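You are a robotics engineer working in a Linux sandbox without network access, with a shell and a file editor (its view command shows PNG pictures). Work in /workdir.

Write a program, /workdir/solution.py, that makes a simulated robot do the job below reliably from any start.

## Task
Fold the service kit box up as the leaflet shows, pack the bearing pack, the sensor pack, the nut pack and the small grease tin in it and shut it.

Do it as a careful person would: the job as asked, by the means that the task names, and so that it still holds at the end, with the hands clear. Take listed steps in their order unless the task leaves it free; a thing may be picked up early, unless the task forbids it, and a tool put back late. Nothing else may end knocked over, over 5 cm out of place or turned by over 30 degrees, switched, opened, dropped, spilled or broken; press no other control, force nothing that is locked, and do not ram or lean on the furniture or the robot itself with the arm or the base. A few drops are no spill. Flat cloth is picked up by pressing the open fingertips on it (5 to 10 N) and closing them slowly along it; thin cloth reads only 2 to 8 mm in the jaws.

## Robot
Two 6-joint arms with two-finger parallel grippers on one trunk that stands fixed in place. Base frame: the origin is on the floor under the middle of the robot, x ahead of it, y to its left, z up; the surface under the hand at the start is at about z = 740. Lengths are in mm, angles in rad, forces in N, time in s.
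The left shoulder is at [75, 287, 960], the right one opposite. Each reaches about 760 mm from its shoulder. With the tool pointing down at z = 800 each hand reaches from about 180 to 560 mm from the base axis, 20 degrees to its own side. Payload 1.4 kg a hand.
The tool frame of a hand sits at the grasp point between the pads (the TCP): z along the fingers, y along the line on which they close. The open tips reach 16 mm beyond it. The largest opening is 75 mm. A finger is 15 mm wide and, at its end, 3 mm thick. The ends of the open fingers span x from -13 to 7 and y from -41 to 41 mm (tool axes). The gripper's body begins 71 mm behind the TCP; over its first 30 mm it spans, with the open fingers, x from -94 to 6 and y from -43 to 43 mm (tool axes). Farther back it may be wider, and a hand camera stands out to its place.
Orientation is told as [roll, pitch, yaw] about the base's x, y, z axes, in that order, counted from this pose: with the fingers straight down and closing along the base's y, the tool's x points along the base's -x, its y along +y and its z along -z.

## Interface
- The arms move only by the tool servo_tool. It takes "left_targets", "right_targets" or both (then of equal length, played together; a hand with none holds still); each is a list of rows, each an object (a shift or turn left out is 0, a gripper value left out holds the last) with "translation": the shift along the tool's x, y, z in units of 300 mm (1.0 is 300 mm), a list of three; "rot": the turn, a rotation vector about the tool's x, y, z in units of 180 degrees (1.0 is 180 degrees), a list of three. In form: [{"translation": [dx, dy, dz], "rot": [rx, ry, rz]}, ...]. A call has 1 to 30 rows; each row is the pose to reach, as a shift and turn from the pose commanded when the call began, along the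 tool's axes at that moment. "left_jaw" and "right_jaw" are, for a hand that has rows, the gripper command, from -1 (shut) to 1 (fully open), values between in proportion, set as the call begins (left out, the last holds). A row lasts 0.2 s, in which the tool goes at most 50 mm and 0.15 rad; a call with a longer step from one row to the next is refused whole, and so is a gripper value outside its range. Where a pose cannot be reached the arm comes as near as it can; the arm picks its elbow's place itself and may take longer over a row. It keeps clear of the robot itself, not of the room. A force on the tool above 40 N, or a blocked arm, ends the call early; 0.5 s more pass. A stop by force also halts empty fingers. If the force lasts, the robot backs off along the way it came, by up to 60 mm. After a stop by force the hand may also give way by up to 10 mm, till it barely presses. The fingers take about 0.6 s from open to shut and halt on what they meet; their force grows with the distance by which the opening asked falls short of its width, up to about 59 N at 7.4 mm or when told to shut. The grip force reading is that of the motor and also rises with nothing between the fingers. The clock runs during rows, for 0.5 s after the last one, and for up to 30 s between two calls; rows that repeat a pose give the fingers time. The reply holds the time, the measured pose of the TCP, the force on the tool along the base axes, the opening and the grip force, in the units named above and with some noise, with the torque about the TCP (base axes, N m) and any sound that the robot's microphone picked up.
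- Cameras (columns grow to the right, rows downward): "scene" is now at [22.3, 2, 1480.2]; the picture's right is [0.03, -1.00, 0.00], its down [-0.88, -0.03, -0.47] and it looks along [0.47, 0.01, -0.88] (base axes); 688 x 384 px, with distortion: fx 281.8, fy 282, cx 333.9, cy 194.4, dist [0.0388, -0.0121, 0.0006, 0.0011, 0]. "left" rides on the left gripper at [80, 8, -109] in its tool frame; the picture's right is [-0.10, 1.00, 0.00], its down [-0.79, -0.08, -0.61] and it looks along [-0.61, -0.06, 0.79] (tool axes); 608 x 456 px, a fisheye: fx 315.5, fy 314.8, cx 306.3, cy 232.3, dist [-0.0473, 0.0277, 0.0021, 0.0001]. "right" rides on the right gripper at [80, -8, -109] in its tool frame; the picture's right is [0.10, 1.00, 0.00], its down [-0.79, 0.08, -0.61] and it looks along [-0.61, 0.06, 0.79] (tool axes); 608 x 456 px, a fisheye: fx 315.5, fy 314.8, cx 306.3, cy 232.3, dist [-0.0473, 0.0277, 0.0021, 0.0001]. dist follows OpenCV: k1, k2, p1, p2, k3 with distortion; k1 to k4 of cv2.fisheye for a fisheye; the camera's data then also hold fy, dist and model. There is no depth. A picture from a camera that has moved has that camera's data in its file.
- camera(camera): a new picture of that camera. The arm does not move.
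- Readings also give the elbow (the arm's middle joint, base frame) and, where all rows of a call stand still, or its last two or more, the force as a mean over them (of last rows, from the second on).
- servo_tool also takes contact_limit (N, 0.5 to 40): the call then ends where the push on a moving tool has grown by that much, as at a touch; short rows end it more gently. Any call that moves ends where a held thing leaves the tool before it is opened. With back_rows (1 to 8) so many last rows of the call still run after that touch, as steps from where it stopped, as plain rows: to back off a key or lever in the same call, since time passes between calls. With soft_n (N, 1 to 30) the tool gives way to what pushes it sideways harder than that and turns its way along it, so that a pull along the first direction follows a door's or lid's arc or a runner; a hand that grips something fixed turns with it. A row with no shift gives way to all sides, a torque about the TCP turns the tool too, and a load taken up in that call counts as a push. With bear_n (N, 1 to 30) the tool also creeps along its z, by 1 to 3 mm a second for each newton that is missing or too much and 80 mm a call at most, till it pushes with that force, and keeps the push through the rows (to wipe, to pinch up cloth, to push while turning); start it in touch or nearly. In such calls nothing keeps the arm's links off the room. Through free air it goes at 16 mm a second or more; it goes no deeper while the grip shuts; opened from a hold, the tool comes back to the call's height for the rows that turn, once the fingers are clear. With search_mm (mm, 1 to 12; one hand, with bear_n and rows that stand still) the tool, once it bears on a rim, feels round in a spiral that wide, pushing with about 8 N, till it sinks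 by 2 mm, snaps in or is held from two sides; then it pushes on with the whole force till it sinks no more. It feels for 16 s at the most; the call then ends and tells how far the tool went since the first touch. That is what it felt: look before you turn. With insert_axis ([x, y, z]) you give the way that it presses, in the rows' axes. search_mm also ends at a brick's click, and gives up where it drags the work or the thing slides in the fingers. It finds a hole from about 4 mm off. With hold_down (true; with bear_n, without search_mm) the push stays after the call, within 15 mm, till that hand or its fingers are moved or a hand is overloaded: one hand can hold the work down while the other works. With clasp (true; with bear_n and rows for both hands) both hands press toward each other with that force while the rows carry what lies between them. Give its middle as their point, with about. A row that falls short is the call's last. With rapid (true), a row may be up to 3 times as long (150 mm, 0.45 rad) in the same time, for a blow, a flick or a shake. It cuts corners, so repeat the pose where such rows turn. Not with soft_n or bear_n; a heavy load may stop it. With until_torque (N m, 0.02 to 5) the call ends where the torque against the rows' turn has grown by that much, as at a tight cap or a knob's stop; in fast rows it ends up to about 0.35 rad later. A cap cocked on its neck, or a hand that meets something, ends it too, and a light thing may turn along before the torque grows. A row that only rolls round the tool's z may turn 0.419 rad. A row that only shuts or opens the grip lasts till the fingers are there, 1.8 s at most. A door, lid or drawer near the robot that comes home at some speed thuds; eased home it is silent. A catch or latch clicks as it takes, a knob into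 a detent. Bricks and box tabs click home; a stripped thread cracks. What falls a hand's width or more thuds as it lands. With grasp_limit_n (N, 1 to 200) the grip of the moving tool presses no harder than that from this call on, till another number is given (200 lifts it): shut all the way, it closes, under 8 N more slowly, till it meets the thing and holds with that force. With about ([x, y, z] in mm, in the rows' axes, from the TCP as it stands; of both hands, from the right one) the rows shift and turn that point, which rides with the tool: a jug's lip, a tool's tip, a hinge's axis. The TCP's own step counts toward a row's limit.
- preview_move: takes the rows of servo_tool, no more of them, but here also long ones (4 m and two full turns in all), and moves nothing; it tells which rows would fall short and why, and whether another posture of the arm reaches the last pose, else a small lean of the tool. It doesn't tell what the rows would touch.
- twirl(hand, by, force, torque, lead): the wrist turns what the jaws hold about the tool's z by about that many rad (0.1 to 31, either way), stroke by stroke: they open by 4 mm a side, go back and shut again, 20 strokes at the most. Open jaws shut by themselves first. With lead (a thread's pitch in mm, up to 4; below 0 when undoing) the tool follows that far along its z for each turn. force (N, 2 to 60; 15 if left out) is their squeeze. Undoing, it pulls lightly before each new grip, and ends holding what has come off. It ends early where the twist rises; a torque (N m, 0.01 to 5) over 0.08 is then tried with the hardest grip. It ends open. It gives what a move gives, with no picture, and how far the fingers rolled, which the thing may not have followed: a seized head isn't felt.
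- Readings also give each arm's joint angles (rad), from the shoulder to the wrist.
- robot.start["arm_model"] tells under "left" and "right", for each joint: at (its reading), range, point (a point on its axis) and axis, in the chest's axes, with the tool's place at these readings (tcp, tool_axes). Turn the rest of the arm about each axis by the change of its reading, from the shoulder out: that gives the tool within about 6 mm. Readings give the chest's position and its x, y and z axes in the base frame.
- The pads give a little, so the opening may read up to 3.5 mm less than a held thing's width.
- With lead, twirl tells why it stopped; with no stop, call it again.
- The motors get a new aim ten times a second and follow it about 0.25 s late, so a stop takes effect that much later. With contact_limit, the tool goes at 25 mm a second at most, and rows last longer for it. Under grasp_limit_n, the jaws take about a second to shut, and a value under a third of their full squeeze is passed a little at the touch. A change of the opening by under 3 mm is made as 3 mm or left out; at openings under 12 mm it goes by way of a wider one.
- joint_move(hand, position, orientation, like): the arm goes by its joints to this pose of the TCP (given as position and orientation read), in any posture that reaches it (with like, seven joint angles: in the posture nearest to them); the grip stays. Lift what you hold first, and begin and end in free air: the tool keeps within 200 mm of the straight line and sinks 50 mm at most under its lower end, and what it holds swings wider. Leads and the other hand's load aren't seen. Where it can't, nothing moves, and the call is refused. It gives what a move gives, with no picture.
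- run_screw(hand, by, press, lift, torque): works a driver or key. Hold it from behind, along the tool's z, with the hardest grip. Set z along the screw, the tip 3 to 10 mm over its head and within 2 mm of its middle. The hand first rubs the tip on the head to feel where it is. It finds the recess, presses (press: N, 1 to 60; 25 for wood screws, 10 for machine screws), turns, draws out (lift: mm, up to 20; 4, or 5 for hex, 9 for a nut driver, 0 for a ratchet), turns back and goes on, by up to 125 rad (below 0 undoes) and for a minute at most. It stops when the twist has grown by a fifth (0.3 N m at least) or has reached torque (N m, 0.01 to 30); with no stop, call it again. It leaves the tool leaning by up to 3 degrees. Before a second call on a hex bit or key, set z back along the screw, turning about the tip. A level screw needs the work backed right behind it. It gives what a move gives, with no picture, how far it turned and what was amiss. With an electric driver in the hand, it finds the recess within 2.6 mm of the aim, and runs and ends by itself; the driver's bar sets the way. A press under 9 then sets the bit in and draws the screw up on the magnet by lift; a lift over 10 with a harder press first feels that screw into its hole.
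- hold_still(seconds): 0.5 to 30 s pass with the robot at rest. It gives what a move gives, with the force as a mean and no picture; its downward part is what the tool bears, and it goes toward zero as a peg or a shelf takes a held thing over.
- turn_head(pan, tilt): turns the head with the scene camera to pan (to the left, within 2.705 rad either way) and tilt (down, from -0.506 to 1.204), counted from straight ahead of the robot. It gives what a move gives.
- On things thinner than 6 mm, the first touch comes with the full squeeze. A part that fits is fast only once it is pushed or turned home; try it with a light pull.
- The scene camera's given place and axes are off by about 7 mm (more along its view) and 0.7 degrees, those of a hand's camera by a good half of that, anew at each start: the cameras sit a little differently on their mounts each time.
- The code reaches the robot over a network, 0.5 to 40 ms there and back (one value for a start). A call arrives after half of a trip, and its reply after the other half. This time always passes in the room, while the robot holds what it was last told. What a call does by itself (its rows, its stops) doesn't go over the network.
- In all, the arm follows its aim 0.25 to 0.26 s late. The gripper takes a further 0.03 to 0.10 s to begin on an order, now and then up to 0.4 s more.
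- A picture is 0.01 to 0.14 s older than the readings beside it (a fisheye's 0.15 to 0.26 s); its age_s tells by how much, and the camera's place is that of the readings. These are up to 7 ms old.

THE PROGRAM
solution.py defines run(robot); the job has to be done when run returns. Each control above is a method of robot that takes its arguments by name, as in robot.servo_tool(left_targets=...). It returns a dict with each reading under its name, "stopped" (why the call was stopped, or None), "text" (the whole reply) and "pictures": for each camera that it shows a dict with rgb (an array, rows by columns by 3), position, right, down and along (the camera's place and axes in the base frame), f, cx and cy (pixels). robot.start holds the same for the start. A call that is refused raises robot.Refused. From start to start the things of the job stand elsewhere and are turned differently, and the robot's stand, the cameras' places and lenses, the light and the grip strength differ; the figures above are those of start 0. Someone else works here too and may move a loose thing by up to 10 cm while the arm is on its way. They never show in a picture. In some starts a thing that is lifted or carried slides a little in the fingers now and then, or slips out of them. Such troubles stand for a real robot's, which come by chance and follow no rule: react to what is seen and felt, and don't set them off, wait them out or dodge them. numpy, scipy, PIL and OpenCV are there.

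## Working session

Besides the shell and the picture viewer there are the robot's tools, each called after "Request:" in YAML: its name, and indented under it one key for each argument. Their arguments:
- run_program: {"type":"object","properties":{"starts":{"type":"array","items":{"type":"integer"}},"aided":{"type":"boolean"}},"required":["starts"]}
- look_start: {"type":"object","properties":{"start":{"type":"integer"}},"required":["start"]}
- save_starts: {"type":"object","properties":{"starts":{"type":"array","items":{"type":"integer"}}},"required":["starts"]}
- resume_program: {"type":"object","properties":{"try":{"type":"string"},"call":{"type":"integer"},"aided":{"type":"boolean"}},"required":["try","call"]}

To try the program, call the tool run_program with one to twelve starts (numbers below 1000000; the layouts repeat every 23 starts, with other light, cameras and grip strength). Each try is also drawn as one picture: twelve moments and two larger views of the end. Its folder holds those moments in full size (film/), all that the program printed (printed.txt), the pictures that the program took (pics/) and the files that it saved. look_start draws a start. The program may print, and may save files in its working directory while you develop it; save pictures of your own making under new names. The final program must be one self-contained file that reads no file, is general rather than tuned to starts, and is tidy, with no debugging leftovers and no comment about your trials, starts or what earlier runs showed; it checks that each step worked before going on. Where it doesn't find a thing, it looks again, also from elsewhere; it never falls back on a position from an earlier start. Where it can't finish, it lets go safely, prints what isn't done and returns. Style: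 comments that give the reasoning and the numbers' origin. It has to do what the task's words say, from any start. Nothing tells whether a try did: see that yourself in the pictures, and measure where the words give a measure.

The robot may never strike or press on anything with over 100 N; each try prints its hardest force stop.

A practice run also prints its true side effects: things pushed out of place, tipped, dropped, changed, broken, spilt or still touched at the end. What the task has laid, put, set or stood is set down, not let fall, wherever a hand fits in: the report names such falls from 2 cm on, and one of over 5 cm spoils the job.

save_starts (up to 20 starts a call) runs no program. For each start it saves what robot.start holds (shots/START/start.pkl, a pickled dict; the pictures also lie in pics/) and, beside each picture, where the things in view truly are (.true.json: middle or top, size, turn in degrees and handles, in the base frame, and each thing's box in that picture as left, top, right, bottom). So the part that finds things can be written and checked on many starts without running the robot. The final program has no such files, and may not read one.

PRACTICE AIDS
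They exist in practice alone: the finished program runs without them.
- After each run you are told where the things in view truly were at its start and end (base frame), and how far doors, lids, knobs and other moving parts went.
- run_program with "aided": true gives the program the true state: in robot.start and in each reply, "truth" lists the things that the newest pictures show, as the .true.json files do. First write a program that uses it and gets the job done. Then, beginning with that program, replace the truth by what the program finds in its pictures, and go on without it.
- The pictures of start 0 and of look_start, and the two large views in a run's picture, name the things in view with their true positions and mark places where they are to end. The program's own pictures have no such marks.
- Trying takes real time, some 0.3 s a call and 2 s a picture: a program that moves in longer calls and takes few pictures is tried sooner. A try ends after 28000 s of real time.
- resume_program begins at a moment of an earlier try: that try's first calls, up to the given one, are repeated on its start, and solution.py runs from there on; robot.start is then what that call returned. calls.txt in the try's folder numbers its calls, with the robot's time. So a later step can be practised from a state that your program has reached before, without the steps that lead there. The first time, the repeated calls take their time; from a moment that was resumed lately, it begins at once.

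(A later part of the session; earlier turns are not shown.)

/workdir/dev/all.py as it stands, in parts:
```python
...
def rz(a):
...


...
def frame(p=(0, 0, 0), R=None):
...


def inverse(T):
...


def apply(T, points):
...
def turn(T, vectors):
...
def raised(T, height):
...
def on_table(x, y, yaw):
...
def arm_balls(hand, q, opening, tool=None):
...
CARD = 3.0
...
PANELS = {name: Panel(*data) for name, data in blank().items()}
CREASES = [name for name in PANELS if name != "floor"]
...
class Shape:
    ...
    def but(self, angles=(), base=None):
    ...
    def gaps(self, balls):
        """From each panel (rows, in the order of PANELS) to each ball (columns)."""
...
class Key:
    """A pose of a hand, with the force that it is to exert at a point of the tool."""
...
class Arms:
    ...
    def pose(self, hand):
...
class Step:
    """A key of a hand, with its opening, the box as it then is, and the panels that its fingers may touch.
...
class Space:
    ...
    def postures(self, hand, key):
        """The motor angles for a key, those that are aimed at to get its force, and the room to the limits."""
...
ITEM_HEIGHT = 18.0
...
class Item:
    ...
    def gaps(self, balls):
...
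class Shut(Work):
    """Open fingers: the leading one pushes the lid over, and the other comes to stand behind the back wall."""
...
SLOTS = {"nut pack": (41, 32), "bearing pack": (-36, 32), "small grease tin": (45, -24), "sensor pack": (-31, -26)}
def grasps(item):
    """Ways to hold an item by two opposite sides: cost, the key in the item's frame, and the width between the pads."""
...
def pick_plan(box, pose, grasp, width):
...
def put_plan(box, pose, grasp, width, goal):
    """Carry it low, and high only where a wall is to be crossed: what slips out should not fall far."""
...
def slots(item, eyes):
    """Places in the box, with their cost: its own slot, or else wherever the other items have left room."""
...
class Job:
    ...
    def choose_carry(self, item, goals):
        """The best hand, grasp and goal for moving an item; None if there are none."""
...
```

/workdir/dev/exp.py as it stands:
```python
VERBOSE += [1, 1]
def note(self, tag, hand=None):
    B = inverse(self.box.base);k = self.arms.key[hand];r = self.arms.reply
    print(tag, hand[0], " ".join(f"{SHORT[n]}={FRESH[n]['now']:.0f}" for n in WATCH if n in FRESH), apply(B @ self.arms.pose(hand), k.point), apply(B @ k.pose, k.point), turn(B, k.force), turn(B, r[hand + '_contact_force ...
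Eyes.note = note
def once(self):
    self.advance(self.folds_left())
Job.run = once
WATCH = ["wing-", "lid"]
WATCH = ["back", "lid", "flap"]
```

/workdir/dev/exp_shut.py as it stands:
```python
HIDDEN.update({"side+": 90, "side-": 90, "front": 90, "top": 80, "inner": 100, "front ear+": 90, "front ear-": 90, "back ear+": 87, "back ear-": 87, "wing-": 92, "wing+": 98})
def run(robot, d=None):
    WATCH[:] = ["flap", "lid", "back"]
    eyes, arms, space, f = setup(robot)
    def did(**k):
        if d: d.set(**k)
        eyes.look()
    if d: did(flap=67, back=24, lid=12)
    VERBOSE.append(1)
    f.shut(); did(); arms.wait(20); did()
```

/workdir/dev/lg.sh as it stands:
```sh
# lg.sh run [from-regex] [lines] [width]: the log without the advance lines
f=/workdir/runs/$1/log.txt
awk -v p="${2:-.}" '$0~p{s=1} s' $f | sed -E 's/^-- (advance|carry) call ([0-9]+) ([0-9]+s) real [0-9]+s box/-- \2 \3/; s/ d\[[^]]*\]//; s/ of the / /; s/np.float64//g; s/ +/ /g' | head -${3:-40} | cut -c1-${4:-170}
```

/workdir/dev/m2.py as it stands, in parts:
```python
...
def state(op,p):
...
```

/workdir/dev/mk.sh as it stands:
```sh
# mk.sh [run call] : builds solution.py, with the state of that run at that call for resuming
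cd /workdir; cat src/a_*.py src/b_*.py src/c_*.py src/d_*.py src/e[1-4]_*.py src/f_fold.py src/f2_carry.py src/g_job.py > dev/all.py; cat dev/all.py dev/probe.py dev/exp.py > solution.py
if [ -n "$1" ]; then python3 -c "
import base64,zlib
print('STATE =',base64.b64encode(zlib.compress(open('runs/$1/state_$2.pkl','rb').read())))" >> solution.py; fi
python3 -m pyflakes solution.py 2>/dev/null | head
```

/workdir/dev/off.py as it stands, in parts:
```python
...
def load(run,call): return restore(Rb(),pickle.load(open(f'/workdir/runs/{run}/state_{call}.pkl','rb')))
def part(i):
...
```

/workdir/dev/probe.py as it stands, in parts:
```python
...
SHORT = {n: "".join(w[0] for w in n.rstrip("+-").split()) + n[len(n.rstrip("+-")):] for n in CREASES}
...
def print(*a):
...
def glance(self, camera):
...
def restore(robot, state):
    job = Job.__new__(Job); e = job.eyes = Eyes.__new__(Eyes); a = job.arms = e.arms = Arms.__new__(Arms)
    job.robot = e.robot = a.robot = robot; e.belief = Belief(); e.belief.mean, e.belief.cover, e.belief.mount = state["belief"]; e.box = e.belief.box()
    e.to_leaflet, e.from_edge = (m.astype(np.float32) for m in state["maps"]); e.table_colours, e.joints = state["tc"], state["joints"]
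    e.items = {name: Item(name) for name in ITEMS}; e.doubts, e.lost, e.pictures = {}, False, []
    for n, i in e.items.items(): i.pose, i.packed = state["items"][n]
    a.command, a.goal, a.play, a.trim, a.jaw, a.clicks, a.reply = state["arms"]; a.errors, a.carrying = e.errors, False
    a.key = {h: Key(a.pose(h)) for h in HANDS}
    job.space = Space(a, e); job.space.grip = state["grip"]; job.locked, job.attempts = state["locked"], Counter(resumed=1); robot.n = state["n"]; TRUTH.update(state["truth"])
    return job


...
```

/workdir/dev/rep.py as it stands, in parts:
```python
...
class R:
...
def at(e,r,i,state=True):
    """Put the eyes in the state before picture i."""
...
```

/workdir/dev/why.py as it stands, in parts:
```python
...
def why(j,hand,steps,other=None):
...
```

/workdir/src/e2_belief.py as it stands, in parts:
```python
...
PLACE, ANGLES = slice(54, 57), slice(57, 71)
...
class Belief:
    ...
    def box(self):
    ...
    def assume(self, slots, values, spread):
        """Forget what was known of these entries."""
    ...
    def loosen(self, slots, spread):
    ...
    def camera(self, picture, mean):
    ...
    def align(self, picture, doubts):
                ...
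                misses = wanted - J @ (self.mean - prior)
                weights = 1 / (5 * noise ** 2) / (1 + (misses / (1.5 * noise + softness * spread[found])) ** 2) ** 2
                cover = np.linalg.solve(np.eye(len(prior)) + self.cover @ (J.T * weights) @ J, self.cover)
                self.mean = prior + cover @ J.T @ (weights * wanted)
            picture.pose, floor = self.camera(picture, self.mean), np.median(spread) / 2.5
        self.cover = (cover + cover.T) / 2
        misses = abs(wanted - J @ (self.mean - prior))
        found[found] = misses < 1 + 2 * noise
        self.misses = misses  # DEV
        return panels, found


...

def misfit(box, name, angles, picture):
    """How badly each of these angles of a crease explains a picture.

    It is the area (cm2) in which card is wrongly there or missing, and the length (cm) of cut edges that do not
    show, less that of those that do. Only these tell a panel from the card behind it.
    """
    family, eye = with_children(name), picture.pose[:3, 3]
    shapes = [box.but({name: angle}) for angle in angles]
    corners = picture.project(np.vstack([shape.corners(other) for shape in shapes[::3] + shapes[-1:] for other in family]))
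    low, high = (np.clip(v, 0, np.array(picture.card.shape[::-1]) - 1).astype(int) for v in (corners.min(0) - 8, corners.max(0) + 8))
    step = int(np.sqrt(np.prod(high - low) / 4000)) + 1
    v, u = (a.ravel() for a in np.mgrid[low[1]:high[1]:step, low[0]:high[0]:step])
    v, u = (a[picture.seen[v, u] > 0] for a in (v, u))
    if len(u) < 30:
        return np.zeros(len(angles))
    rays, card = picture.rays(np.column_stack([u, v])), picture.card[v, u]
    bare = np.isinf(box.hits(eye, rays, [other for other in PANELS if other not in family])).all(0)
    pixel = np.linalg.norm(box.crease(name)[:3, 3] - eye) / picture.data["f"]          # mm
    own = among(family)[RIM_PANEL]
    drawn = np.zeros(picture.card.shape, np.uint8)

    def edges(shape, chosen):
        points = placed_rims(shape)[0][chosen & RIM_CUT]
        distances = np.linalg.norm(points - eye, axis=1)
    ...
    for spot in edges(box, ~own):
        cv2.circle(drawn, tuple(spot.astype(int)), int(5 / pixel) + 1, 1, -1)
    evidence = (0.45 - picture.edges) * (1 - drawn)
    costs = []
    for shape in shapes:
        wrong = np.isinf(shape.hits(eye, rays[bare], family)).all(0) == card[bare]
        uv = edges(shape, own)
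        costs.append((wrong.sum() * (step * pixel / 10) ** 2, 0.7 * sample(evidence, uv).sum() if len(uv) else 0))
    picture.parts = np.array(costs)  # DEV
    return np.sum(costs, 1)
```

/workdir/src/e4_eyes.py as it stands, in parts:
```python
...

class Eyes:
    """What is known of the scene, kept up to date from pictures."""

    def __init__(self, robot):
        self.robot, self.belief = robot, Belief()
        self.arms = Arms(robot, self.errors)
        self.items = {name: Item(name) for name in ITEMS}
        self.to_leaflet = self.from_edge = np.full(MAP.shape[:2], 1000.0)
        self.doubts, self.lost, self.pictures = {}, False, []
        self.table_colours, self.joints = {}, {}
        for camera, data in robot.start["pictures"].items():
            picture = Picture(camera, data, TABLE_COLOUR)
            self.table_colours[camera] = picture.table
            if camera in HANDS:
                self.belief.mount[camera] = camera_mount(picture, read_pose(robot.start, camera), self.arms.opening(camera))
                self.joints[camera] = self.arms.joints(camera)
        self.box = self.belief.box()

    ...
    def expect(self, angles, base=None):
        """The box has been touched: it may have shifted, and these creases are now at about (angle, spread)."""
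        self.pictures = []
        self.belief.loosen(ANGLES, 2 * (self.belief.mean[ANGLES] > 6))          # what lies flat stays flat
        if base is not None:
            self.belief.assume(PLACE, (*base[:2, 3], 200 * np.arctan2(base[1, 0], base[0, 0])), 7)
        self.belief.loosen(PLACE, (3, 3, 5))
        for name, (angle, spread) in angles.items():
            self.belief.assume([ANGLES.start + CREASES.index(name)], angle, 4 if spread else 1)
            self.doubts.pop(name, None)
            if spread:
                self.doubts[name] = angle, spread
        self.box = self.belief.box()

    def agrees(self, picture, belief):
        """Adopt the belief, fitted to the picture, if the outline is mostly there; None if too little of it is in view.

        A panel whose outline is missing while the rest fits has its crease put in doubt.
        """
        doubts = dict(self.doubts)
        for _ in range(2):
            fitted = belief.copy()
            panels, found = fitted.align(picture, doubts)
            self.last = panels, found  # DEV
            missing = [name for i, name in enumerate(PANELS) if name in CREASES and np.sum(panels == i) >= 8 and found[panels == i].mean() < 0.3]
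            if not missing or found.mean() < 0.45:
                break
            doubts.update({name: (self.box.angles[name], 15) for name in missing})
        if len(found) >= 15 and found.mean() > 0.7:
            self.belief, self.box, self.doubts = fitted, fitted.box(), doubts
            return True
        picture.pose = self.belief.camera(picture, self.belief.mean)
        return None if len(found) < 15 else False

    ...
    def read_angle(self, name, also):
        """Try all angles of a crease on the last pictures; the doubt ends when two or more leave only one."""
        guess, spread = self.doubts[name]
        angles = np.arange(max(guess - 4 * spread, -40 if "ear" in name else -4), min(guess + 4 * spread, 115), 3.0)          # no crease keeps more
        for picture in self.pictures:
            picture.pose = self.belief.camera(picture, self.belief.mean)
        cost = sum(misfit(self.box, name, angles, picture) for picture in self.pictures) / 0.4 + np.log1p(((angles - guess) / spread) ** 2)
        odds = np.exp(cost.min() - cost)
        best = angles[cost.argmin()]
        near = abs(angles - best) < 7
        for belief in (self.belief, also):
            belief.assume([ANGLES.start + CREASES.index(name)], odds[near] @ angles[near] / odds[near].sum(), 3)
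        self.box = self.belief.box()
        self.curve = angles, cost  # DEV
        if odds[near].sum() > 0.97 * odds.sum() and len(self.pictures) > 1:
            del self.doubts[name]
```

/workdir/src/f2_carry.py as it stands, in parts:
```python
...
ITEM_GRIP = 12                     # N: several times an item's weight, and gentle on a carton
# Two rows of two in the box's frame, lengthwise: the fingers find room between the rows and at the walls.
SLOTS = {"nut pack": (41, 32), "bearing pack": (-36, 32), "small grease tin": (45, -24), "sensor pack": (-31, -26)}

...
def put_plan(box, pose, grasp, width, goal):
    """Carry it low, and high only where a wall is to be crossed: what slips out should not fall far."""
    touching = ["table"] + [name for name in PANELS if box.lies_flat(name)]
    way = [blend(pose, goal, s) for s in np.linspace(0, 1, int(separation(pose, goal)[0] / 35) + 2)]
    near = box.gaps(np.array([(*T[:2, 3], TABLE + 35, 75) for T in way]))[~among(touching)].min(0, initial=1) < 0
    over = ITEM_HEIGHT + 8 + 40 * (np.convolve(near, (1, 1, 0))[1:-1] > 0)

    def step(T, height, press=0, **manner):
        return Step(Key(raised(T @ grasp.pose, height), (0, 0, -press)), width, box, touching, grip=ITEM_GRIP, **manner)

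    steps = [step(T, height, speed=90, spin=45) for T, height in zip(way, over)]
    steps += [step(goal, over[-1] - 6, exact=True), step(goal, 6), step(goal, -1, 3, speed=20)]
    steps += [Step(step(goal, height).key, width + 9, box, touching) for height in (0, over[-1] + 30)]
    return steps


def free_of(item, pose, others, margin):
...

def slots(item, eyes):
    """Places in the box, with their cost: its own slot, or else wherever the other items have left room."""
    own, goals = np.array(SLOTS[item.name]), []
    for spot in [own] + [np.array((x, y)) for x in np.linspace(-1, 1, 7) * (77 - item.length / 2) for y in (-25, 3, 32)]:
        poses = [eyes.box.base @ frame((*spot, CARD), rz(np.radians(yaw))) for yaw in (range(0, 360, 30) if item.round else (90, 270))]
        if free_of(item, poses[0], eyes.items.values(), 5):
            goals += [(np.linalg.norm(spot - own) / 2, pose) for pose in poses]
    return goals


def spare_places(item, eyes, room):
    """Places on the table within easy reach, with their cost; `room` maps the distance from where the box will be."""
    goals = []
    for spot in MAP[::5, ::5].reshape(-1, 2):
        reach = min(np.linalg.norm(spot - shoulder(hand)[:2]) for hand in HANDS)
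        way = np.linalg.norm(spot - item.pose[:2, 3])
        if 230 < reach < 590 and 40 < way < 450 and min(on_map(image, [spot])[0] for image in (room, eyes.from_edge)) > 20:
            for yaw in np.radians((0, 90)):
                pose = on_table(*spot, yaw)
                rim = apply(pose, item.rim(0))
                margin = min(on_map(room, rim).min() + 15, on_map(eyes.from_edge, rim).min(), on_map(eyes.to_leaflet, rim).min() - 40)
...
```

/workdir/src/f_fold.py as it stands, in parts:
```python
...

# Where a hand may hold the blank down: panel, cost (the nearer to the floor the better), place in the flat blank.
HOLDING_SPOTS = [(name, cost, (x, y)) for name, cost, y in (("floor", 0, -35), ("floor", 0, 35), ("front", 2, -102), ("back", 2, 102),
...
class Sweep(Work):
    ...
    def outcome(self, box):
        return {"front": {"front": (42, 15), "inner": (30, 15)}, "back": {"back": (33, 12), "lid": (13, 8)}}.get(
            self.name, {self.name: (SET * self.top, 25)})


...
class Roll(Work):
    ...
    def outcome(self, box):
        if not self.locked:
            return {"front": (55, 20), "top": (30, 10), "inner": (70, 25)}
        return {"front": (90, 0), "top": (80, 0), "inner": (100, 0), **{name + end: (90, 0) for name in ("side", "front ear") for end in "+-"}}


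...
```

```bash
cd /workdir; python3 - <<'E'
p='src/e2_belief.py';s=open(p).read()
s=s.replace('''def misfit(box, name, angles, picture):
    """How badly each of these angles of a crease explains a picture.
''','''def misfit(box, name, shapes, picture):
    """How badly each of these shapes, which differ from the box beyond one crease, explains a picture.
''')
s=s.replace('''    shapes = [box.but({name: angle}) for angle in angles]
''','')
s=s.replace("        return np.zeros(len(angles))\n","        return np.zeros(len(shapes))\n")
s=s.replace("    picture.parts = np.array(costs)  # DEV\n","")
s=s.replace("        self.misses = misses  # DEV\n","")
open(p,'w').write(s)
p='src/e4_eyes.py';s=open(p).read()
s=s.replace('''class Eyes:
''','''# Creases that may fold instead of one before them, and the degrees which that one then lacks for each of theirs.
CHAINS = {"lid": ("back", 0.75), "inner": ("front", 0.45)}


class Eyes:
''')
s=s.replace("self.doubts, self.lost, self.pictures = {}, False, []","self.doubts, self.fixed, self.lost, self.pictures = {}, set(), False, []")
s=s.replace('''        """The box has been touched: it may have shifted, and these creases are now at about (angle, spread)."""
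        self.pictures = []
        self.belief.loosen(ANGLES, 2 * (self.belief.mean[ANGLES] > 6))          # what lies flat stays flat
''','''        """The box has been touched: it may have shifted, and these creases are now at about (angle, spread).

        A spread of 0 tells that a crease is locked for good.
        """
        self.pictures = []
        self.belief.loosen(ANGLES, [2 * (self.box.angles[name] > 6 and name not in self.fixed) for name in CREASES])          # what lies flat stays flat
''')
s=s.replace('''            if spread:
                self.doubts[name] = angle, spread
''','''            if spread:
                self.doubts[name] = angle, spread
            else:
                self.fixed.add(name)
''')
s=s.replace('''            missing = [name for i, name in enumerate(PANELS) if name in CREASES and np.sum(panels == i) >= 8 and found[panels == i].mean() < 0.3]
''','''            missing = [name for i, name in enumerate(CREASES, 1)
                       if name not in self.fixed and np.sum(panels == i) >= 8 and found[panels == i].mean() < 0.3]
''')
a=s.index("        for picture in self.pictures:\n            picture.pose = self.belief.camera")
s=s[:a]+'''        first, lack = CHAINS.get(name, (name, 0))
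        tries = np.array([(angle, share * (self.box.angles[name] - angle)) for share in {0, lack} for angle in angles])
        tries = tries[self.box.angles[first] + tries[:, 1] > -4 - 40 * (first == name)]

        def folds(angle, change):
            return {first: self.box.angles[first] + change, name: angle}

        shapes = [self.box.but(folds(*row)) for row in tries]
        cost = np.log1p((((tries - (guess, 0)) / (spread, 10)) ** 2).sum(1))
        for picture in self.pictures:
            picture.pose = self.belief.camera(picture, self.belief.mean)
            cost += misfit(self.box, first, shapes, picture) / 0.4
        odds = np.exp(cost.min() - cost)
        near = abs(tries - tries[cost.argmin()]).max(1) < 7
        for crease, angle in folds(*odds[near] @ tries[near] / odds[near].sum()).items():
            for belief in (self.belief, also):
                belief.assume([ANGLES.start + CREASES.index(crease)], angle, 3)
        self.box = self.belief.box()
        if odds[near].sum() > 0.97 * odds.sum() and len(self.pictures) > 1:
            del self.doubts[name]
'''
open(p,'w').write(s)
p='dev/probe.py';s=open(p).read()
s=s.replace("e.doubts, e.lost, e.pictures = {}, False, []","e.doubts, e.lost, e.pictures = {}, False, []; e.fixed = set()\n    if state['locked']: e.expect(LOCKED)")
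open(p,'w').write(s)
p='src/f_fold.py';s=open(p).read()
s=s.replace('''        return {"front": (90, 0), "top": (80, 0), "inner": (100, 0), **{name + end: (90, 0) for name in ("side", "front ear") for end in "+-"}}''','''        return LOCKED''')
s=s.replace('''# Where a hand may hold''','''# The creases' angles once the inner wall's tabs have clicked into the floor.
LOCKED = {"front": (90, 0), "top": (79, 0), "inner": (101, 0), **{name + end: (90, 0) for name in ("side", "front ear") for end in "+-"}}

# Where a hand may hold''')
s=s.replace('"back": {"back": (33, 12), "lid": (13, 8)}','"back": {"back": (35, 12), "lid": (9, 10)}')
open(p,'w').write(s)
E
echo "STOP_AT = None" > dev/exp.py; sh dev/mk.sh 068_start20 625; cd dev; cat > t1.py <<'E'
from rep import *
r=R('068_start20');e=Eyes(r)
for a,b in ((137,143),(154,160)):
  at(e,r,a-1);e.expect(LOCKED);e.expect({"back":(35,12),"lid":(9,10)})
  for n in range(a,b+1):
    L=at(e,r,n-1,False);t=time.time();e.glance(L[0]);print(n,L[0],e.last[1].sum(),len(e.last[1]),e.lost,list(e.doubts),{k:round(v) for k,v in e.box.angles.items() if k in('back','lid','flap','wing+','wing-')},round(time.time()-t,1))
E
python3 t1.py
```

```text
137 right 67 77 False ['back', 'lid'] {'back': 18, 'lid': 15, 'flap': 20, 'wing+': 90, 'wing-': 91} 0.2
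138 left 78 85 False [] {'back': 24, 'lid': 25, 'flap': 26, 'wing+': 95, 'wing-': 91} 0.3
139 scene 121 127 False [] {'back': 22, 'lid': 26, 'flap': 27, 'wing+': 94, 'wing-': 91} 0.1
140 left 83 84 False [] {'back': 20, 'lid': 28, 'flap': 28, 'wing+': 93, 'wing-': 91} 0.1
141 right 179 186 False [] {'back': 18, 'lid': 31, 'flap': 28, 'wing+': 93, 'wing-': 91} 0.1
142 left 65 74 False [] {'back': 17, 'lid': 31, 'flap': 28, 'wing+': 92, 'wing-': 94} 0.1
143 right 103 105 False [] {'back': 17, 'lid': 31, 'flap': 28, 'wing+': 92, 'wing-': 93} 0.1
154 right 77 77 False ['back', 'lid'] {'back': 39, 'lid': 12, 'flap': 69, 'wing+': 96, 'wing-': 92} 0.3
155 left 114 114 False [] {'back': 20, 'lid': 42, 'flap': 69, 'wing+': 94, 'wing-': 92} 0.4
156 scene 157 161 False [] {'back': 18, 'lid': 44, 'flap': 69, 'wing+': 93, 'wing-': 91} 0.1
157 left 148 157 False [] {'back': 17, 'lid': 46, 'flap': 68, 'wing+': 92, 'wing-': 91} 0.1
158 right 115 116 False [] {'back': 17, 'lid': 46, 'flap': 67, 'wing+': 91, 'wing-': 91} 0.1
159 left 102 102 False [] {'back': 17, 'lid': 46, 'flap': 67, 'wing+': 91, 'wing-': 92} 0.1
160 right 151 151 False [] {'back': 17, 'lid': 46, 'flap': 67, 'wing+': 91, 'wing-': 91} 0.1
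```

Request:
resume_program:
  try: "068_start20"
  call: 625
  aided: true

```text
start 20: the program ran to its end; ended at 1898 s after 179 calls; force stops 0; side effects: none; picture: runs/071_start20/film.png
truly, at the start (base frame, mm): service kit box middle [485.0, 268.0, 741.0], turned 32.0 degrees; bearing pack middle [404.0, -221.0, 749.0], turned 30.0 degrees; service kit box inside top [484.0, 269.0, 743.0], turned 32.0 degrees; sensor pack middle [617.0, -125.0, 749.0], turned 88.0 degrees; nut pack middle [374.0, 8.0, 749.0], turned 128.0 degrees; small grease tin middle [528.0, -126.0, 749.0], turned 60.0 degrees; service kit box left side middle [385.0, 206.0, 741.0], turned to 0.0 degrees (shut 90.0, open 0.0); service kit box left back ear middle [332.0, 293.0, 741.0], turned to 0.0 degrees (shut 90.0, open 0.0); service kit box left front ear middle [440.0, 119.0, 741.0], turned to -0.0 degrees (shut 90.0, open 0.0); service kit box back wall middle [431.0, 355.0, 741.0], turned to -0.0 degrees (shut 90.0, open 0.0); service kit box front wall middle [539.0, 181.0, 741.0], turned to -0.0 degrees (shut 90.0, open 0.0); service kit box left lid wing middle [288.0, 384.0, 741.0], turned to 0.0 degrees (shut 90.0, open 0.0); service kit box wall top middle [554.0, 157.0, 741.0], turned to -0.0 degrees (shut 90.0, open 0.0); service kit box inner wall middle [569.0, 132.0, 741.0], turned to -0.0 degrees (shut 90.0, open 0.0); service kit box lid middle [380.0, 437.0, 741.0], turned to -0.0 degrees (shut 90.0, open 0.0); service kit box right side middle [584.0, 330.0, 741.0], turned to -0.0 degrees (shut 90.0, open 0.0)
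truly, at the end (base frame, mm): service kit box middle [390.0, 27.0, 741.0], turned 20.0 degrees; bearing pack middle [348.0, 16.0, 752.0], turned 109.0 degrees; service kit box inside top [389.0, 28.0, 743.0], turned 20.0 degrees; sensor pack middle [459.0, -311.0, 749.0], turned 180.0 degrees; nut pack middle [409.0, 66.0, 752.0], turned 111.0 degrees; small grease tin middle [430.0, 12.0, 752.0], turned -98.0 degrees; service kit box lid flap middle [307.0, 260.0, 849.0], turned to 66.7 degrees (shut 90.0, open 0.0); service kit box lid middle [327.0, 203.0, 795.0], turned to 6.4 degrees (shut 90.0, open 0.0); service kit box left lid wing middle [248.0, 168.0, 813.0], turned to 90.9 degrees (shut 90.0, open 0.0); service kit box right lid wing middle [412.0, 226.0, 813.0], turned to 89.3 degrees (shut 90.0, open 0.0); service kit box back wall middle [356.0, 121.0, 751.0], turned to 21.9 degrees (shut 90.0, open 0.0); service kit box right back ear middle [424.0, 120.0, 768.0], turned to 84.4 degrees (shut 90.0, open 0.0); service kit box left back ear middle [306.0, 75.0, 767.0], turned to 88.7 degrees (shut 90.0, open 0.0); service kit box wall top middle [414.0, -43.0, 793.0], turned to 77.9 degrees (shut 90.0, open 0.0); service kit box front wall middle [416.0, -46.0, 767.0], turned to 89.6 degrees (shut 90.0, open 0.0); service kit box left front ear middle [356.0, -63.0, 767.0], turned to 89.6 degrees (shut 90.0, open 0.0)
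truly, parts that move: service kit box left side turns from 90 (shut) to 0 (open) degrees: 0 at the start, 0 to 89.9 on the way, 89.8 at the end; service kit box left back ear turns from 90 (shut) to 0 (open) degrees: 0 at the start, 0 to 88.7 on the way, 88.7 at the end; service kit box left front ear turns from 90 (shut) to 0 (open) degrees: -0 at the start, -0 to 89.6 on the way, 89.6 at the end; service kit box back wall turns from 90 (shut) to 0 (open) degrees: -0 at the start, -0.2 to 75.8 on the way, 21.9 at the end; service kit box front wall turns from 90 (shut) to 0 (open) degrees: -0 at the start, -0 to 89.6 on the way, 89.6 at the end; service kit box left lid wing turns from 90 (shut) to 0 (open) degrees: 0 at the start, 0 to 90.9 on the way, 90.9 at the end; service kit box wall top turns from 90 (shut) to 0 (open) degrees: -0 at the start, -0 to 77.9 on the way, 77.9 at the end; service kit box inner wall turns from 90 (shut) to 0 (open) degrees: -0 at the start, -0 to 101.1 on the way, 101.1 at the end
FAILED Defeat('the carrying of the sensor pack has not worked') 
end call 804 1898s real 337s cpu 16s
```

```bash
cd /workdir; sh dev/lg.sh 071_start20 "." 42 170; ls runs/071_start20/ | tr '\n' ' '
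```

```text
-- 625 1596s [402.6 32.7 20.1]
== sweep back: left 36 [-66, [0.1, -0.2, -1.0]] (50, -35) call 625
 #3 r 1649s 71/78 e[11 7 0] b=24?(36) l=10?(7)
 #4 l 1649s 85/90 e[11 7 0] b=42 l=1
-- 647 1649s [401.4 33.4 20.2]
== bend flap: left 25 [118, 15, 0, 1, 0] (50, -35) call 647
held 1679s call 656 l=7 fl=116 be+=84 | l [ -5.4 252.4 66.9] want [ 0. 252.6 66.2] F [1.2 1.5 1.7] w 2.2 51.3
 #7 r 1687s 72/78 e[12 7 0] b=20? fl=67?(67)
 #8 l 1687s 65/66 e[12 7 0] b=25 fl=67(67)
-- 663 1687s [401.8 33.2 20.3]
== carry nut pack: right z [ 0. -0.3 -1. ] [ 500.9 -301.3] -> [421.4 74.5 743. ] call 663
grasp 1702s call 671 l=6 be+=84 | r [ -21.9 -345.9 2.1] want [ -21.2 -346.4 3.6] F [0.6 0.1 0.4] w 39.4 11.2
-- 681 1718s [402.4 33.2 20.2]
== carry bearing pack: right z [ 0. 0. -1.] [ 410.7 -220. ] -> [360.1 20.8 743. ] call 681
grasp 1733s call 689 | r [ -68.5 -236.6 1. ] want [ -69. -236.8 2. ] F [0.4 0.2 0.1] w 39.8 13.7
-- 699 1747s [402.1 33.1 20.2]
== carry small grease tin: right z [ 0.1 0.2 -1. ] [ 517.8 -202. ] -> [445.4 22.4 743. ] call 699
grasp 1762s call 707 | r [ 34.8 -260.5 2.9] want [ 31.7 -260. 3.6] F [-1. -0.1 2.6] w 42.3 12.3
-- 717 1776s [402.1 33.6 20.1]
-- 717 1776s [402.1 33.6 20.1]
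== carry sensor pack: right z [ 0. -0.5 -0.9] [ 622.4 -124. ] -> [ 520. -160. 740.] call 717
grasp 1790s call 725 | r [ 162.5 -225.4 5. ] want [ 163.3 -223.9 5. ] F [ 0.6 -0.7 -0.3] w 35.3 11.3
 #16 r 1803s 50/54 e[12 7 0] fl=70?(67)
-- 735 1803s [402.4 33.7 20.2]
-- 735 1803s [402.4 33.7 20.2]
== carry sensor pack: right z [ 0. 0. -1.] [ 519.1 -158. ] -> [ 520. -200. 740.] call 735
 #17 r 1811s 11/12 e[12 7 0] fl=70(67)
grasp 1821s call 744 | r [ 46.1 -219.6 1.3] want [ 46.1 -219.5 2. ] F [ 0.5 -0.1 0. ] w 35.3 11.0
-- 754 1832s [402.4 33.7 20.2]
-- 754 1832s [402.4 33.7 20.2]
== carry sensor pack: right z [ 0. 0. -1.] [ 517.3 -200.7] -> [ 480. -220. 740.] call 754
grasp 1844s call 762 | r [ 27.1 -262.7 0.1] want [ 26.8 -262.4 2. ] F [-0. -0.3 -0.6] w 35.5 10.9
-- 772 1855s [402.4 33.7 20.2]
-- 772 1855s [402.4 33.7 20.2]
== carry sensor pack: right z [ 0. 0. -1.] [ 479.3 -220. ] -> [ 480. -260. 740.] call 772
grasp 1868s call 780 | r [ -15. -263. 0.2] want [ -15.9 -263.9 2. ] F [ 0.5 -0.6 0.5] w 35.3 11.3
-- 788 1877s [402.4 33.7 20.2]
-- 788 1877s [402.4 33.7 20.2]
== carry sensor pack: right z [ 0. 0. -1.] [ 477.1 -259.3] -> [ 480. -300. 740.] call 788
grasp 1888s call 796 | r [ -31.7 -300.4 0.6] want [ -32.6 -300.4 2. ] F [-0. -0.1 0.2] w 35.3 11.0
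-- 804 1898s [402.4 33.7 20.2]
calls.txt film film.png glances.txt log.pkl log.txt pics printed.txt solution.py start.pkl state_625.pkl state_647.pkl state_663.pkl state_681.pkl state_699.pkl state_717.pkl state_735.pkl state_754.pkl state_772.pkl state_788.pkl state_804.pkl 
```

```bash
cd /workdir/dev; cat > t2.py <<'E'
from why import *
j=load('071_start20',754);e=j.eyes;it=e.items['sensor pack'];B=inverse(e.box.base)
print({n:apply(B,i.pose[:3,3]).round() for n,i in e.items.items()},{k:round(v) for k,v in e.box.angles.items()})
G=slots(it,e);print([(round(c),apply(B,g[:3,3])[:2].round().tolist()) for c,g in G])
pose,it.pose=it.pose,None
for cost,g in sorted(grasps(it),key=lambda g:g[0])[:6]:
  for c,goal in G[:2]:
    st=put_plan(e.box,pose,*g,goal)
    print(round(cost),g[0].pose[:3,2].round(1),why(j,'right',pick_plan(e.box,pose,*g)),'|',why(j,'right',st),len(st))
E
python3 t2.py
```

```text
(no output)
```

```bash
cd /workdir/dev; python3 t2.py; echo rc $?; python3 -c "
from why import *
print('x')"; grep -n "def print\|say = print" probe.py; cat log.txt | tail -20
```

```text
rc 0
12:say = print
13:def print(*a):
{'bearing pack': array([-44.,   3.,   3.]), 'sensor pack': array([  27., -260.,    0.]), 'nut pack': array([30., 30.,  3.]), 'small grease tin': array([ 32., -28.,   3.])} {'front': 90, 'top': 79, 'inner': 101, 'back': 24, 'lid': 3, 'flap': 70, 'side+': 90, 'front ear+': 90, 'back ear+': 83, 'wing+': 90, 'side-': 90, 'front ear-': 90, 'back ear-': 86, 'wing-': 91}
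[]
{'bearing pack': array([-44.,   3.,   3.]), 'sensor pack': array([  27., -260.,    0.]), 'nut pack': array([30., 30.,  3.]), 'small grease tin': array([ 32., -28.,   3.])} {'front': 90, 'top': 79, 'inner': 101, 'back': 24, 'lid': 3, 'flap': 70, 'side+': 90, 'front ear+': 90, 'back ear+': 83, 'wing+': 90, 'side-': 90, 'front ear-': 90, 'back ear-': 86, 'wing-': 91}
[]
x
```

```bash
cd /workdir/dev; rm log.txt; echo "print = say" >> off.py; cat > t2.py <<'E'
from why import *
for call,name in ((663,'nut pack'),(681,'bearing pack'),(699,'small grease tin'),(754,'sensor pack')):
  j=load('071_start20',call);e=j.eyes;it=e.items[name];B=inverse(e.box.base)
  for o in e.items.values():
    if o.packed: o.pose=e.box.base@frame((*SLOTS[o.name],3),rz(np.pi/2))
  G=slots(it,e);print(name,[(round(c),apply(B,g[:3,3])[:2].round().tolist()) for c,g in G[:2]])
  pose,it.pose=it.pose,None
  for cost,g in sorted(grasps(it),key=lambda g:g[0])[:4]:
    for c,goal in G[:2]:
      st=put_plan(e.box,pose,*g,goal)
      w=why(j,'right',st)
      if 'reach -' not in w:
        s=st[-3];b=arm_balls('right',j.space.postures('right',s.key)[0],s.opening+9,s.key.pose);gp=e.box.gaps(b);gp[0]=99;k=np.unravel_index(gp.argmin(),gp.shape)
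        print(round(cost),g[0].pose[:3,2].round(1),why(j,'right',pick_plan(e.box,pose,*g)),'|',w,len(st),list(PANELS)[k[0]],part(k[1]),gp.min().round())
E
python3 t2.py
```

```text
nut pack [(0, [41.0, 32.0]), (0, [41.0, 32.0])]
5 [ 0.  -0.3 -1. ] reach 73@(0, 'g1') clear 39@(2, 'other finger') | reach 10@(17, 'q3') clear 5@(16, 'box') 18 back ear+ finger 7.0
bearing pack [(0, [-36.0, 32.0]), (0, [-36.0, 32.0])]
0 [ 0.  0. -1.] reach 58@(0, 'g1') clear 41@(2, 'other finger') | reach 11@(13, 'q4') clear 3@(12, 'box') 14 back ear- finger 5.0
0 [ 0.  0. -1.] reach 26@(0, 'q6') clear 49@(2, 'other finger') | reach 11@(13, 'q4') clear 3@(12, 'box') 14 back ear- finger 5.0
5 [ 0.  -0.3 -1. ] reach 69@(0, 'g1') clear 27@(2, 'box') | reach 44@(11, 'g2') clear 2@(12, 'box') 14 back ear- finger 4.0
small grease tin [(0, [45.0, -24.0]), (0, [45.0, -24.0])]
sensor pack [(0, [-31.0, -26.0]), (0, [-31.0, -26.0])]
0 [ 0.  0. -1.] reach 31@(0, 'q6') clear 74@(2, 'box') | reach 20@(12, 'q4') clear 1@(11, 'box') 13 top finger 3.0
0 [ 0.  0. -1.] reach 27@(0, 'q4') clear 74@(2, 'box') | reach 20@(12, 'q4') clear 1@(11, 'box') 13 top finger 3.0
5 [ 0.  -0.3 -1. ] reach 20@(0, 'q6') clear 46@(2, 'box') | reach 20@(0, 'q6') clear 2@(11, 'box') 13 top finger 3.0
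```

```bash
cd /workdir; python3 - <<'E'
p='src/f2_carry.py';s=open(p).read()
s=s.replace('''SLOTS = {"nut pack": (41, 32), "bearing pack": (-36, 32), "small grease tin": (45, -24), "sensor pack": (-31, -26)}''',
'''SLOTS = {"nut pack": (39, 34), "bearing pack": (-36, 34), "small grease tin": (43, -22), "sensor pack": (-33, -22)}''')
s=s.replace('''    over = ITEM_HEIGHT + 8 + 40 * (np.convolve(near, (1, 1, 0))[1:-1] > 0)
''','''    over = ITEM_HEIGHT + 8 + 40 * (np.convolve(near, (1, 1, 0))[1:-1] > 0)
    yielding = touching + ["back ear+", "back ear-"]
''')
s=s.replace('''    def step(T, height, press=0, **manner):
        return Step(Key(raised(T @ grasp.pose, height), (0, 0, -press)), width, box, touching, grip=ITEM_GRIP, **manner)
''','''    def step(T, height, press=0, **manner):
        key = Key(raised(T @ grasp.pose, height), (0, 0, -press))
        return Step(key, width, box, touching if height > 10 else yielding, grip=ITEM_GRIP, **manner)
''')
s=s.replace('''    steps += [Step(step(goal, height).key, width + 9, box, touching) for height in (0, over[-1] + 30)]''','''    steps += [Step(step(goal, height).key, width + 9, box, yielding) for height in (0, over[-1] + 30)]''')
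a=s.index("def slots(");b=s.index("def spare_places")
s=s[:a]+'''def slots(item, eyes):
    """Places in the box, with their cost: its own slot, or else wherever the other items have left room."""
    own, goals = np.array(SLOTS[item.name]), []
    spots = [(0, own)] + [(12, own + shift) for shift in ((6, 0), (-6, 0), (0, 5), (0, -5))]
    spots += [(60, np.array((x, y))) for x in np.linspace(-1, 1, 5) * (77 - item.length / 2) for y in (-22, 34)]
    for cost, spot in spots:
        poses = [eyes.box.base @ frame((*spot, CARD), rz(np.radians(yaw))) for yaw in (range(0, 360, 30) if item.round else (90, 270))]
        if free_of(item, poses[0], eyes.items.values(), 5):
            goals += [(cost + np.linalg.norm(spot - own) / 2, pose) for pose in poses]
    return goals


'''+s[b:]
open(p,'w').write(s)
E
sh dev/mk.sh; cd dev; cat > t3.py <<'E'
from why import *
j=load('071_start20',663);e=j.eyes
P={n:i.pose for n,i in e.items.items()};P['sensor pack']=on_table(520,-160,0)
for place in [(405,30,20),(405,30,10),(405,0,0),(405,80,0),(405,30,-15),(450,30,20),(450,20,-10),(405,60,28)]:
  e.box=e.box.but(base=on_table(place[0],place[1],np.radians(place[2])));B=inverse(e.box.base);o=[];t=time.time()
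  for n,i in e.items.items(): i.pose=P[n]
  for name in SLOTS:
    it=e.items[name];c=j.choose_carry(it,slots(it,e))
    if c: it.pose=c[2];o.append(f'{c[0][0]} {apply(B,c[2][:3,3])[:2].round()} {c[1][0].pose[2,2]:.2f}')
    else: o.append('--')
  print(place,o,round(time.time()-t))
E
python3 t3.py
```

```text
(405, 30, 20) ['r [39. 34.] -0.97', 'r [-36.  34.] -0.97', 'r [ 43. -22.] -1.00', 'r [-33. -22.] -1.00'] 1
(405, 30, 10) ['r [39. 34.] -0.97', 'r [-36.  34.] -0.97', 'r [ 43. -22.] -0.87', 'r [-33. -22.] -1.00'] 1
(405, 0, 0) ['r [39. 34.] -0.97', 'r [-36.  34.] -0.97', 'r [ 43. -22.] -1.00', 'r [-33. -22.] -1.00'] 1
(405, 80, 0) ['r [33. 34.] -0.87', 'r [-36.  34.] -0.97', 'r [ 43. -22.] -0.87', 'r [-33. -22.] -0.97'] 2
(405, 30, -15) ['r [39. 29.] -0.97', 'r [-36.  34.] -0.97', 'r [ 43. -22.] -0.87', 'r [-33. -22.] -1.00'] 2
(450, 30, 20) ['r [33. 34.] -0.87', 'r [-36.  34.] -0.97', 'r [ 28. -22.] -0.87', 'r [-39. -22.] -0.97'] 2
(450, 20, -10) ['r [33. 34.] -0.87', 'r [-36.  34.] -0.97', 'r [ 43. -22.] -0.87', 'r [-33. -22.] -0.97'] 2
(405, 60, 28) ['r [33. 34.] -0.87', 'r [-36.  34.] -0.97', 'r [ 43. -22.] -0.87', 'r [-33. -22.] -0.97'] 2
```

```bash
cd /workdir; cat > dev/exp.py <<'E'
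STOP_AT = None
WATCH = ["back", "lid", "flap", "wing+", "wing-"]
def note(self, tag, hand=None):
    B = inverse(self.box.base);k = self.arms.key[hand];r = self.arms.reply
    print(tag, self.robot.n, hand[0], " ".join(f"{SHORT[n]}={FRESH[n]['now']:.0f}" for n in WATCH if n in FRESH), apply(B @ self.arms.pose(hand), k.point), apply(B @ k.pose, k.point), turn(B, k.force), turn(B, r[hand + '_contact_force']), r[hand + '_opening'])
Eyes.note = note
_act = Shut.act
def act(self, *a):
    VERBOSE[:] = [1, 1]
    try: return _act(self, *a)
    finally: VERBOSE[:] = []
Shut.act = act
_count = Job.count
def count(self, what, most):
    _count(self, what, 1 if "shut" in what else most)
Job.count = count
E
cp dev/exp.py dev/exp_shut.py; sh dev/mk.sh 071_start20 663
```

```text
(no output)
```

Request:
resume_program:
  try: "071_start20"
  call: 663
  aided: true

```text
start 20: the program ran to its end; ended at 1915 s after 160 calls; force stops 0; side effects: none; picture: runs/072_start20/film.png
truly, at the start (base frame, mm): service kit box middle [485.0, 268.0, 741.0], turned 32.0 degrees; bearing pack middle [404.0, -221.0, 749.0], turned 30.0 degrees; service kit box inside top [484.0, 269.0, 743.0], turned 32.0 degrees; sensor pack middle [617.0, -125.0, 749.0], turned 88.0 degrees; nut pack middle [374.0, 8.0, 749.0], turned 128.0 degrees; small grease tin middle [528.0, -126.0, 749.0], turned 60.0 degrees; service kit box left side middle [385.0, 206.0, 741.0], turned to 0.0 degrees (shut 90.0, open 0.0); service kit box left back ear middle [332.0, 293.0, 741.0], turned to 0.0 degrees (shut 90.0, open 0.0); service kit box left front ear middle [440.0, 119.0, 741.0], turned to -0.0 degrees (shut 90.0, open 0.0); service kit box back wall middle [431.0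, 355.0, 741.0], turned to -0.0 degrees (shut 90.0, open 0.0); service kit box front wall middle [539.0, 181.0, 741.0], turned to -0.0 degrees (shut 90.0, open 0.0); service kit box left lid wing middle [288.0, 384.0, 741.0], turned to 0.0 degrees (shut 90.0, open 0.0); service kit box wall top middle [554.0, 157.0, 741.0], turned to -0.0 degrees (shut 90.0, open 0.0); service kit box inner wall middle [569.0, 132.0, 741.0], turned to -0.0 degrees (shut 90.0, open 0.0); service kit box lid middle [380.0, 437.0, 741.0], turned to -0.0 degrees (shut 90.0, open 0.0); service kit box right side middle [584.0, 330.0, 741.0], turned to -0.0 degrees (shut 90.0, open 0.0)
truly, at the end (base frame, mm): service kit box middle [390.0, 27.0, 741.0], turned 19.0 degrees; service kit box inside top [389.0, 28.0, 743.0], turned 19.0 degrees; service kit box back wall middle [364.0, 100.0, 767.0], turned to 87.5 degrees (shut 90.0, open 0.0)
truly, parts that move: service kit box left side turns from 90 (shut) to 0 (open) degrees: 0 at the start, 0 to 89.9 on the way, 89.8 at the end; service kit box left back ear turns from 90 (shut) to 0 (open) degrees: 0 at the start, 0 to 90 on the way, 89.4 at the end; service kit box left front ear turns from 90 (shut) to 0 (open) degrees: -0 at the start, -0 to 89.6 on the way, 89.6 at the end; service kit box back wall turns from 90 (shut) to 0 (open) degrees: -0 at the start, -0.2 to 90.5 on the way, 87.5 at the end; service kit box front wall turns from 90 (shut) to 0 (open) degrees: -0 at the start, -0 to 89.8 on the way, 89.6 at the end; service kit box left lid wing turns from 90 (shut) to 0 (open) degrees: 0 at the start, 0 to 90.9 on the way, 90.5 at the end; service kit box wall top turns from 90 (shut) to 0 (open) degrees: -0 at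 the start, -0 to 77.9 on the way, 77.9 at the end; service kit box inner wall turns from 90 (shut) to 0 (open) degrees: -0 at the start, -0 to 101.2 on the way, 101.2 at the end
DONE
end call 823 1914s real 275s cpu 7s
```

```bash
cd /workdir; sh dev/lg.sh 072_start20 "shut of" 75 150
```

```text
== shut lid: left 17 [1, 24] 0 call 732
step 0 739 l l=6 fl=67 w+=89 [ 10.9 292.1 112.1] [ 13.4 291.2 114.4] [0. 0. 0.] [-1.2 0.2 0.9] 69.5
step 1 740 l l=6 fl=67 w+=89 w-=91 [-14.6 268.9 75.1] [ -6.9 267. 75.7] [0. 0. 0.] [0.6 1.2 1.1] 69.5
step 2 741 l l=6 fl=69 w+=89 w-=91 [-14. 251.6 76.6] [ -6.9 250. 75.7] [0. 0. 0.] [ 1.4 0.8 -0.1] 69.5
step 3 742 l l=7 fl=71 w+=89 w-=91 [-13.4 249.8 77.2] [ -6.9 250. 75.7] [ 0. -1.2 -0.6] [-0.3 1.1 -0.4] 69.5
steer 1.2+0.0 lag -6.7 give 4.7 743 l l=8 fl=69 w+=89 w-=91 [-10.1 222.4 119.1] [ -6.9 225.4 112.9] [ 0. -1.6 0.2] [0.7 1.6 0.3] 69.5
steer 1.2-1.0 lag 1.0 give 4.5 744 l l=11 fl=69 w+=89 w-=91 [ -9.6 194.4 143.6] [ -6.9 193. 143.5] [ 0. -0.7 -0.6] [-1.8 1.1 -0.4] 69.5
steer 1.2-0.8 lag -4.1 give 4.0 745 l l=15 fl=69 w+=89 w-=91 [ -8.5 151.8 166.1] [ -5.4 153.5 159.8] [ 0. -0.6 -0.3] [0.6 3. 1.7] 69.5
steer 1.4-1.2 lag -2.2 give 3.4 746 l l=16 fl=68 w+=89 w-=91 [ -5.7 108.7 161.1] [ -2.4 110.4 158.4] [-0. -0.2 -0.1] [-0.9 1.6 1.1] 69.5
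steer 1.5-1.4 lag 0.3 give 2.7 747 l b=82 l=17 fl=68 w+=89 w-=91 [ -3.9 74.6 149.7] [ 0. 74.3 150.2] [-0. -0.1 -0. ] [-0.6 1.2 0.1] 69.5
steer 2.2-1.3 lag -0.2 give 2.1 748 l b=90 l=17 fl=68 w+=89 w-=91 [ -3.2 55.6 147. ] [ 0. 55. 150.] [-0. -0.8 -0.2] [-0.3 2.1 -0.2] 69.5
step 10 749 l b=90 l=29 w+=89 w-=91 [ -6.2 50.9 104.9] [ -0. 50.5 100.6] [0. 0. 0.] [-0.8 2.1 3.6] 69.5
exact 752 l b=90 l=32 w+=89 w-=91 [-2.7 50.9 98.5] [ -0. 50.5 100.6] [0. 0. 0.] [-1.3 1.1 1.9] 69.5
step 11 753 l b=90 l=45 fl=68 w-=91 [-2.4 40.9 90.6] [-0. 38.9 92.2] [0. 0. 0.] [-2.3 1.3 2.9] 69.7
exact 756 l b=90 l=47 fl=68 w-=91 [-0.6 39.8 89.3] [-0. 38.9 92.2] [0. 0. 0.] [-1.6 1.4 0.4] 69.5
step 12 757 l b=90 l=59 fl=68 w+=89 [ 3.7 32.2 81.6] [-0. 30.1 83.1] [0. 0. 0.] [-1.2 1.4 2.2] 69.5
exact 760 l b=90 l=60 fl=68 w+=89 [ 2.2 29.5 81.9] [-0. 30.1 83.1] [0. 0. 0.] [-1. 1.3 0.8] 69.5
 #11 r 1848s 47/60 e[12 6 -0] b=100?(90) l=49?(60) fl=65?(68) be+=84(90)
 #12 r 1850s 48/52 e[13 6 -0] b=94(90) l=56(60) fl=66?(68)
step 0 766 r b=90 l=60 fl=68 w+=89 w-=91 [ -14.6 -113.3 140.9] [ -12.9 -112.5 141.1] [0. 0. 0.] [1.7 0.2 0.3] 0.0
step 1 767 r b=90 l=60 fl=68 w+=89 w-=91 [ -5.1 -82.7 114.7] [ -2.6 -83.8 115.2] [0. 0. 0.] [-0.1 0. 0.7] 0.0
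step 2 768 r b=90 l=60 fl=68 w+=89 w-=91 [ -3.7 -75.8 106.2] [ 0. -76.6 108.7] [0. 0. 0.] [-0.7 0.4 0.5] 0.0
exact 771 r b=90 l=60 fl=68 w+=89 w-=91 [ 0.4 -77. 107.3] [ 0. -76.6 108.7] [0. 0. 0.] [-0.3 0.6 0.8] 0.0
step 3 772 r b=90 l=60 fl=78 w+=89 [ 1.6 -68.3 105. ] [ -0. -65.7 101. ] [0. 0. 0.] [ 0.2 -1.5 1.2] 0.0
exact 775 r b=90 l=61 fl=84 w+=89 [ 1.5 -66. 101.7] [ -0. -65.7 101. ] [0. 0. 0.] [ 1.7 -1.6 0.8] 0.0
step 4 776 r b=90 l=61 fl=100 w+=89 [ -0.3 -59.4 96.6] [ 0. -57.5 96. ] [0. 0. 0.] [-0.3 -2.1 0.6] 0.0
exact 779 r b=89 l=61 fl=104 w+=89 [ 0.6 -57.5 95.3] [ 0. -57.5 96. ] [0. 0. 0.] [-0.9 -2.8 1. ] 0.0
in 786 r b=90 l=68 fl=104 w+=89 [ 1.3 -63.4 74.5] [ -0. -63. 74.1] [0. 0. 0.] [ 0.3 -0.4 -0.3] 0.0
in 793 r b=86 l=81 fl=94 w+=89 [ -0.2 -65.2 63.9] [ 0. -64.3 64.2] [0. 0. 0.] [ 0.1 -2.9 0.5] 0.0
in 800 r b=87 l=83 fl=94 w+=89 [ 0.4 -65.9 56.1] [ 0. -65.8 57.4] [0. 0. 0.] [ 1.5 -2.7 0.2] 0.0
step 0 801 l b=87 l=86 fl=93 w-=91 [-0.8 16. 62.8] [ 0.6 15.2 61.2] [0. 0. 0.] [1. 0.5 0.2] 69.5
exact 803 l b=87 l=87 fl=92 w+=89 [-0.2 15.2 61.7] [ 0.6 15.2 61.2] [0. 0. 0.] [0.3 1.6 1.8] 69.5
step 0 804 r b=87 l=87 fl=91 w+=89 [ -1.5 -79.8 63.9] [ 0. -87.8 63.4] [0. 0. 0.] [-0.5 0.2 -1.7] 0.0
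step 1 805 r b=87 l=87 fl=91 w+=89 w-=90 [ -12. -119.8 95.6] [ -12.9 -127.8 90.4] [0. 0. 0.] [-0.7 0.5 -0.9] 0.0
 #13 r 1892s 41/55 e[13 5 1] l=83?(87) fl=92?(91)
step 0 807 l b=90 l=88 fl=92 w+=89 w-=90 [-0.9 12.7 57.5] [ 0.6 13.3 53.7] [0. 0. 0.] [-0.6 2.5 2. ] 69.5
exact 810 l b=90 l=91 fl=90 w+=89 w-=90 [-0. 12.3 53.7] [ 0.6 13.3 53.7] [0. 0. 0.] [-0.8 0.4 1.4] 69.7
step 1 811 l b=90 l=93 fl=87 w+=89 w-=90 [ 1. 14. 49.1] [ 0.6 13.3 53.7] [-0. -0. -8.] [-0.2 0.9 9.6] 69.7
step 2 812 l b=90 l=93 fl=88 w+=89 w-=90 [-0.1 12.4 52. ] [ 0.6 13.3 53.7] [0. 0. 0.] [-1.9 2.2 1. ] 69.5
exact 815 l b=90 l=93 fl=88 w+=89 w-=90 [ 1.3 13.7 51.9] [ 0.6 13.3 53.7] [0. 0. 0.] [-0.5 0.6 1. ] 69.5
step 3 816 l b=88 l=93 fl=87 w+=89 w-=90 [ 47.5 38.5 141.8] [ 41.3 38.7 141.4] [0. 0. 0.] [-1.7 0.9 -1.3] 69.5
 #14 r 1906s 47/48 e[13 6 1] b=90?(88) l=104?(93) fl=89?(87)
 #15 l 1906s 120/125 e[13 6 1] b=87(88) l=109?(93) fl=86(87)
 #16 s 1906s 67/68 e[13 7 1] l=97(93)
```

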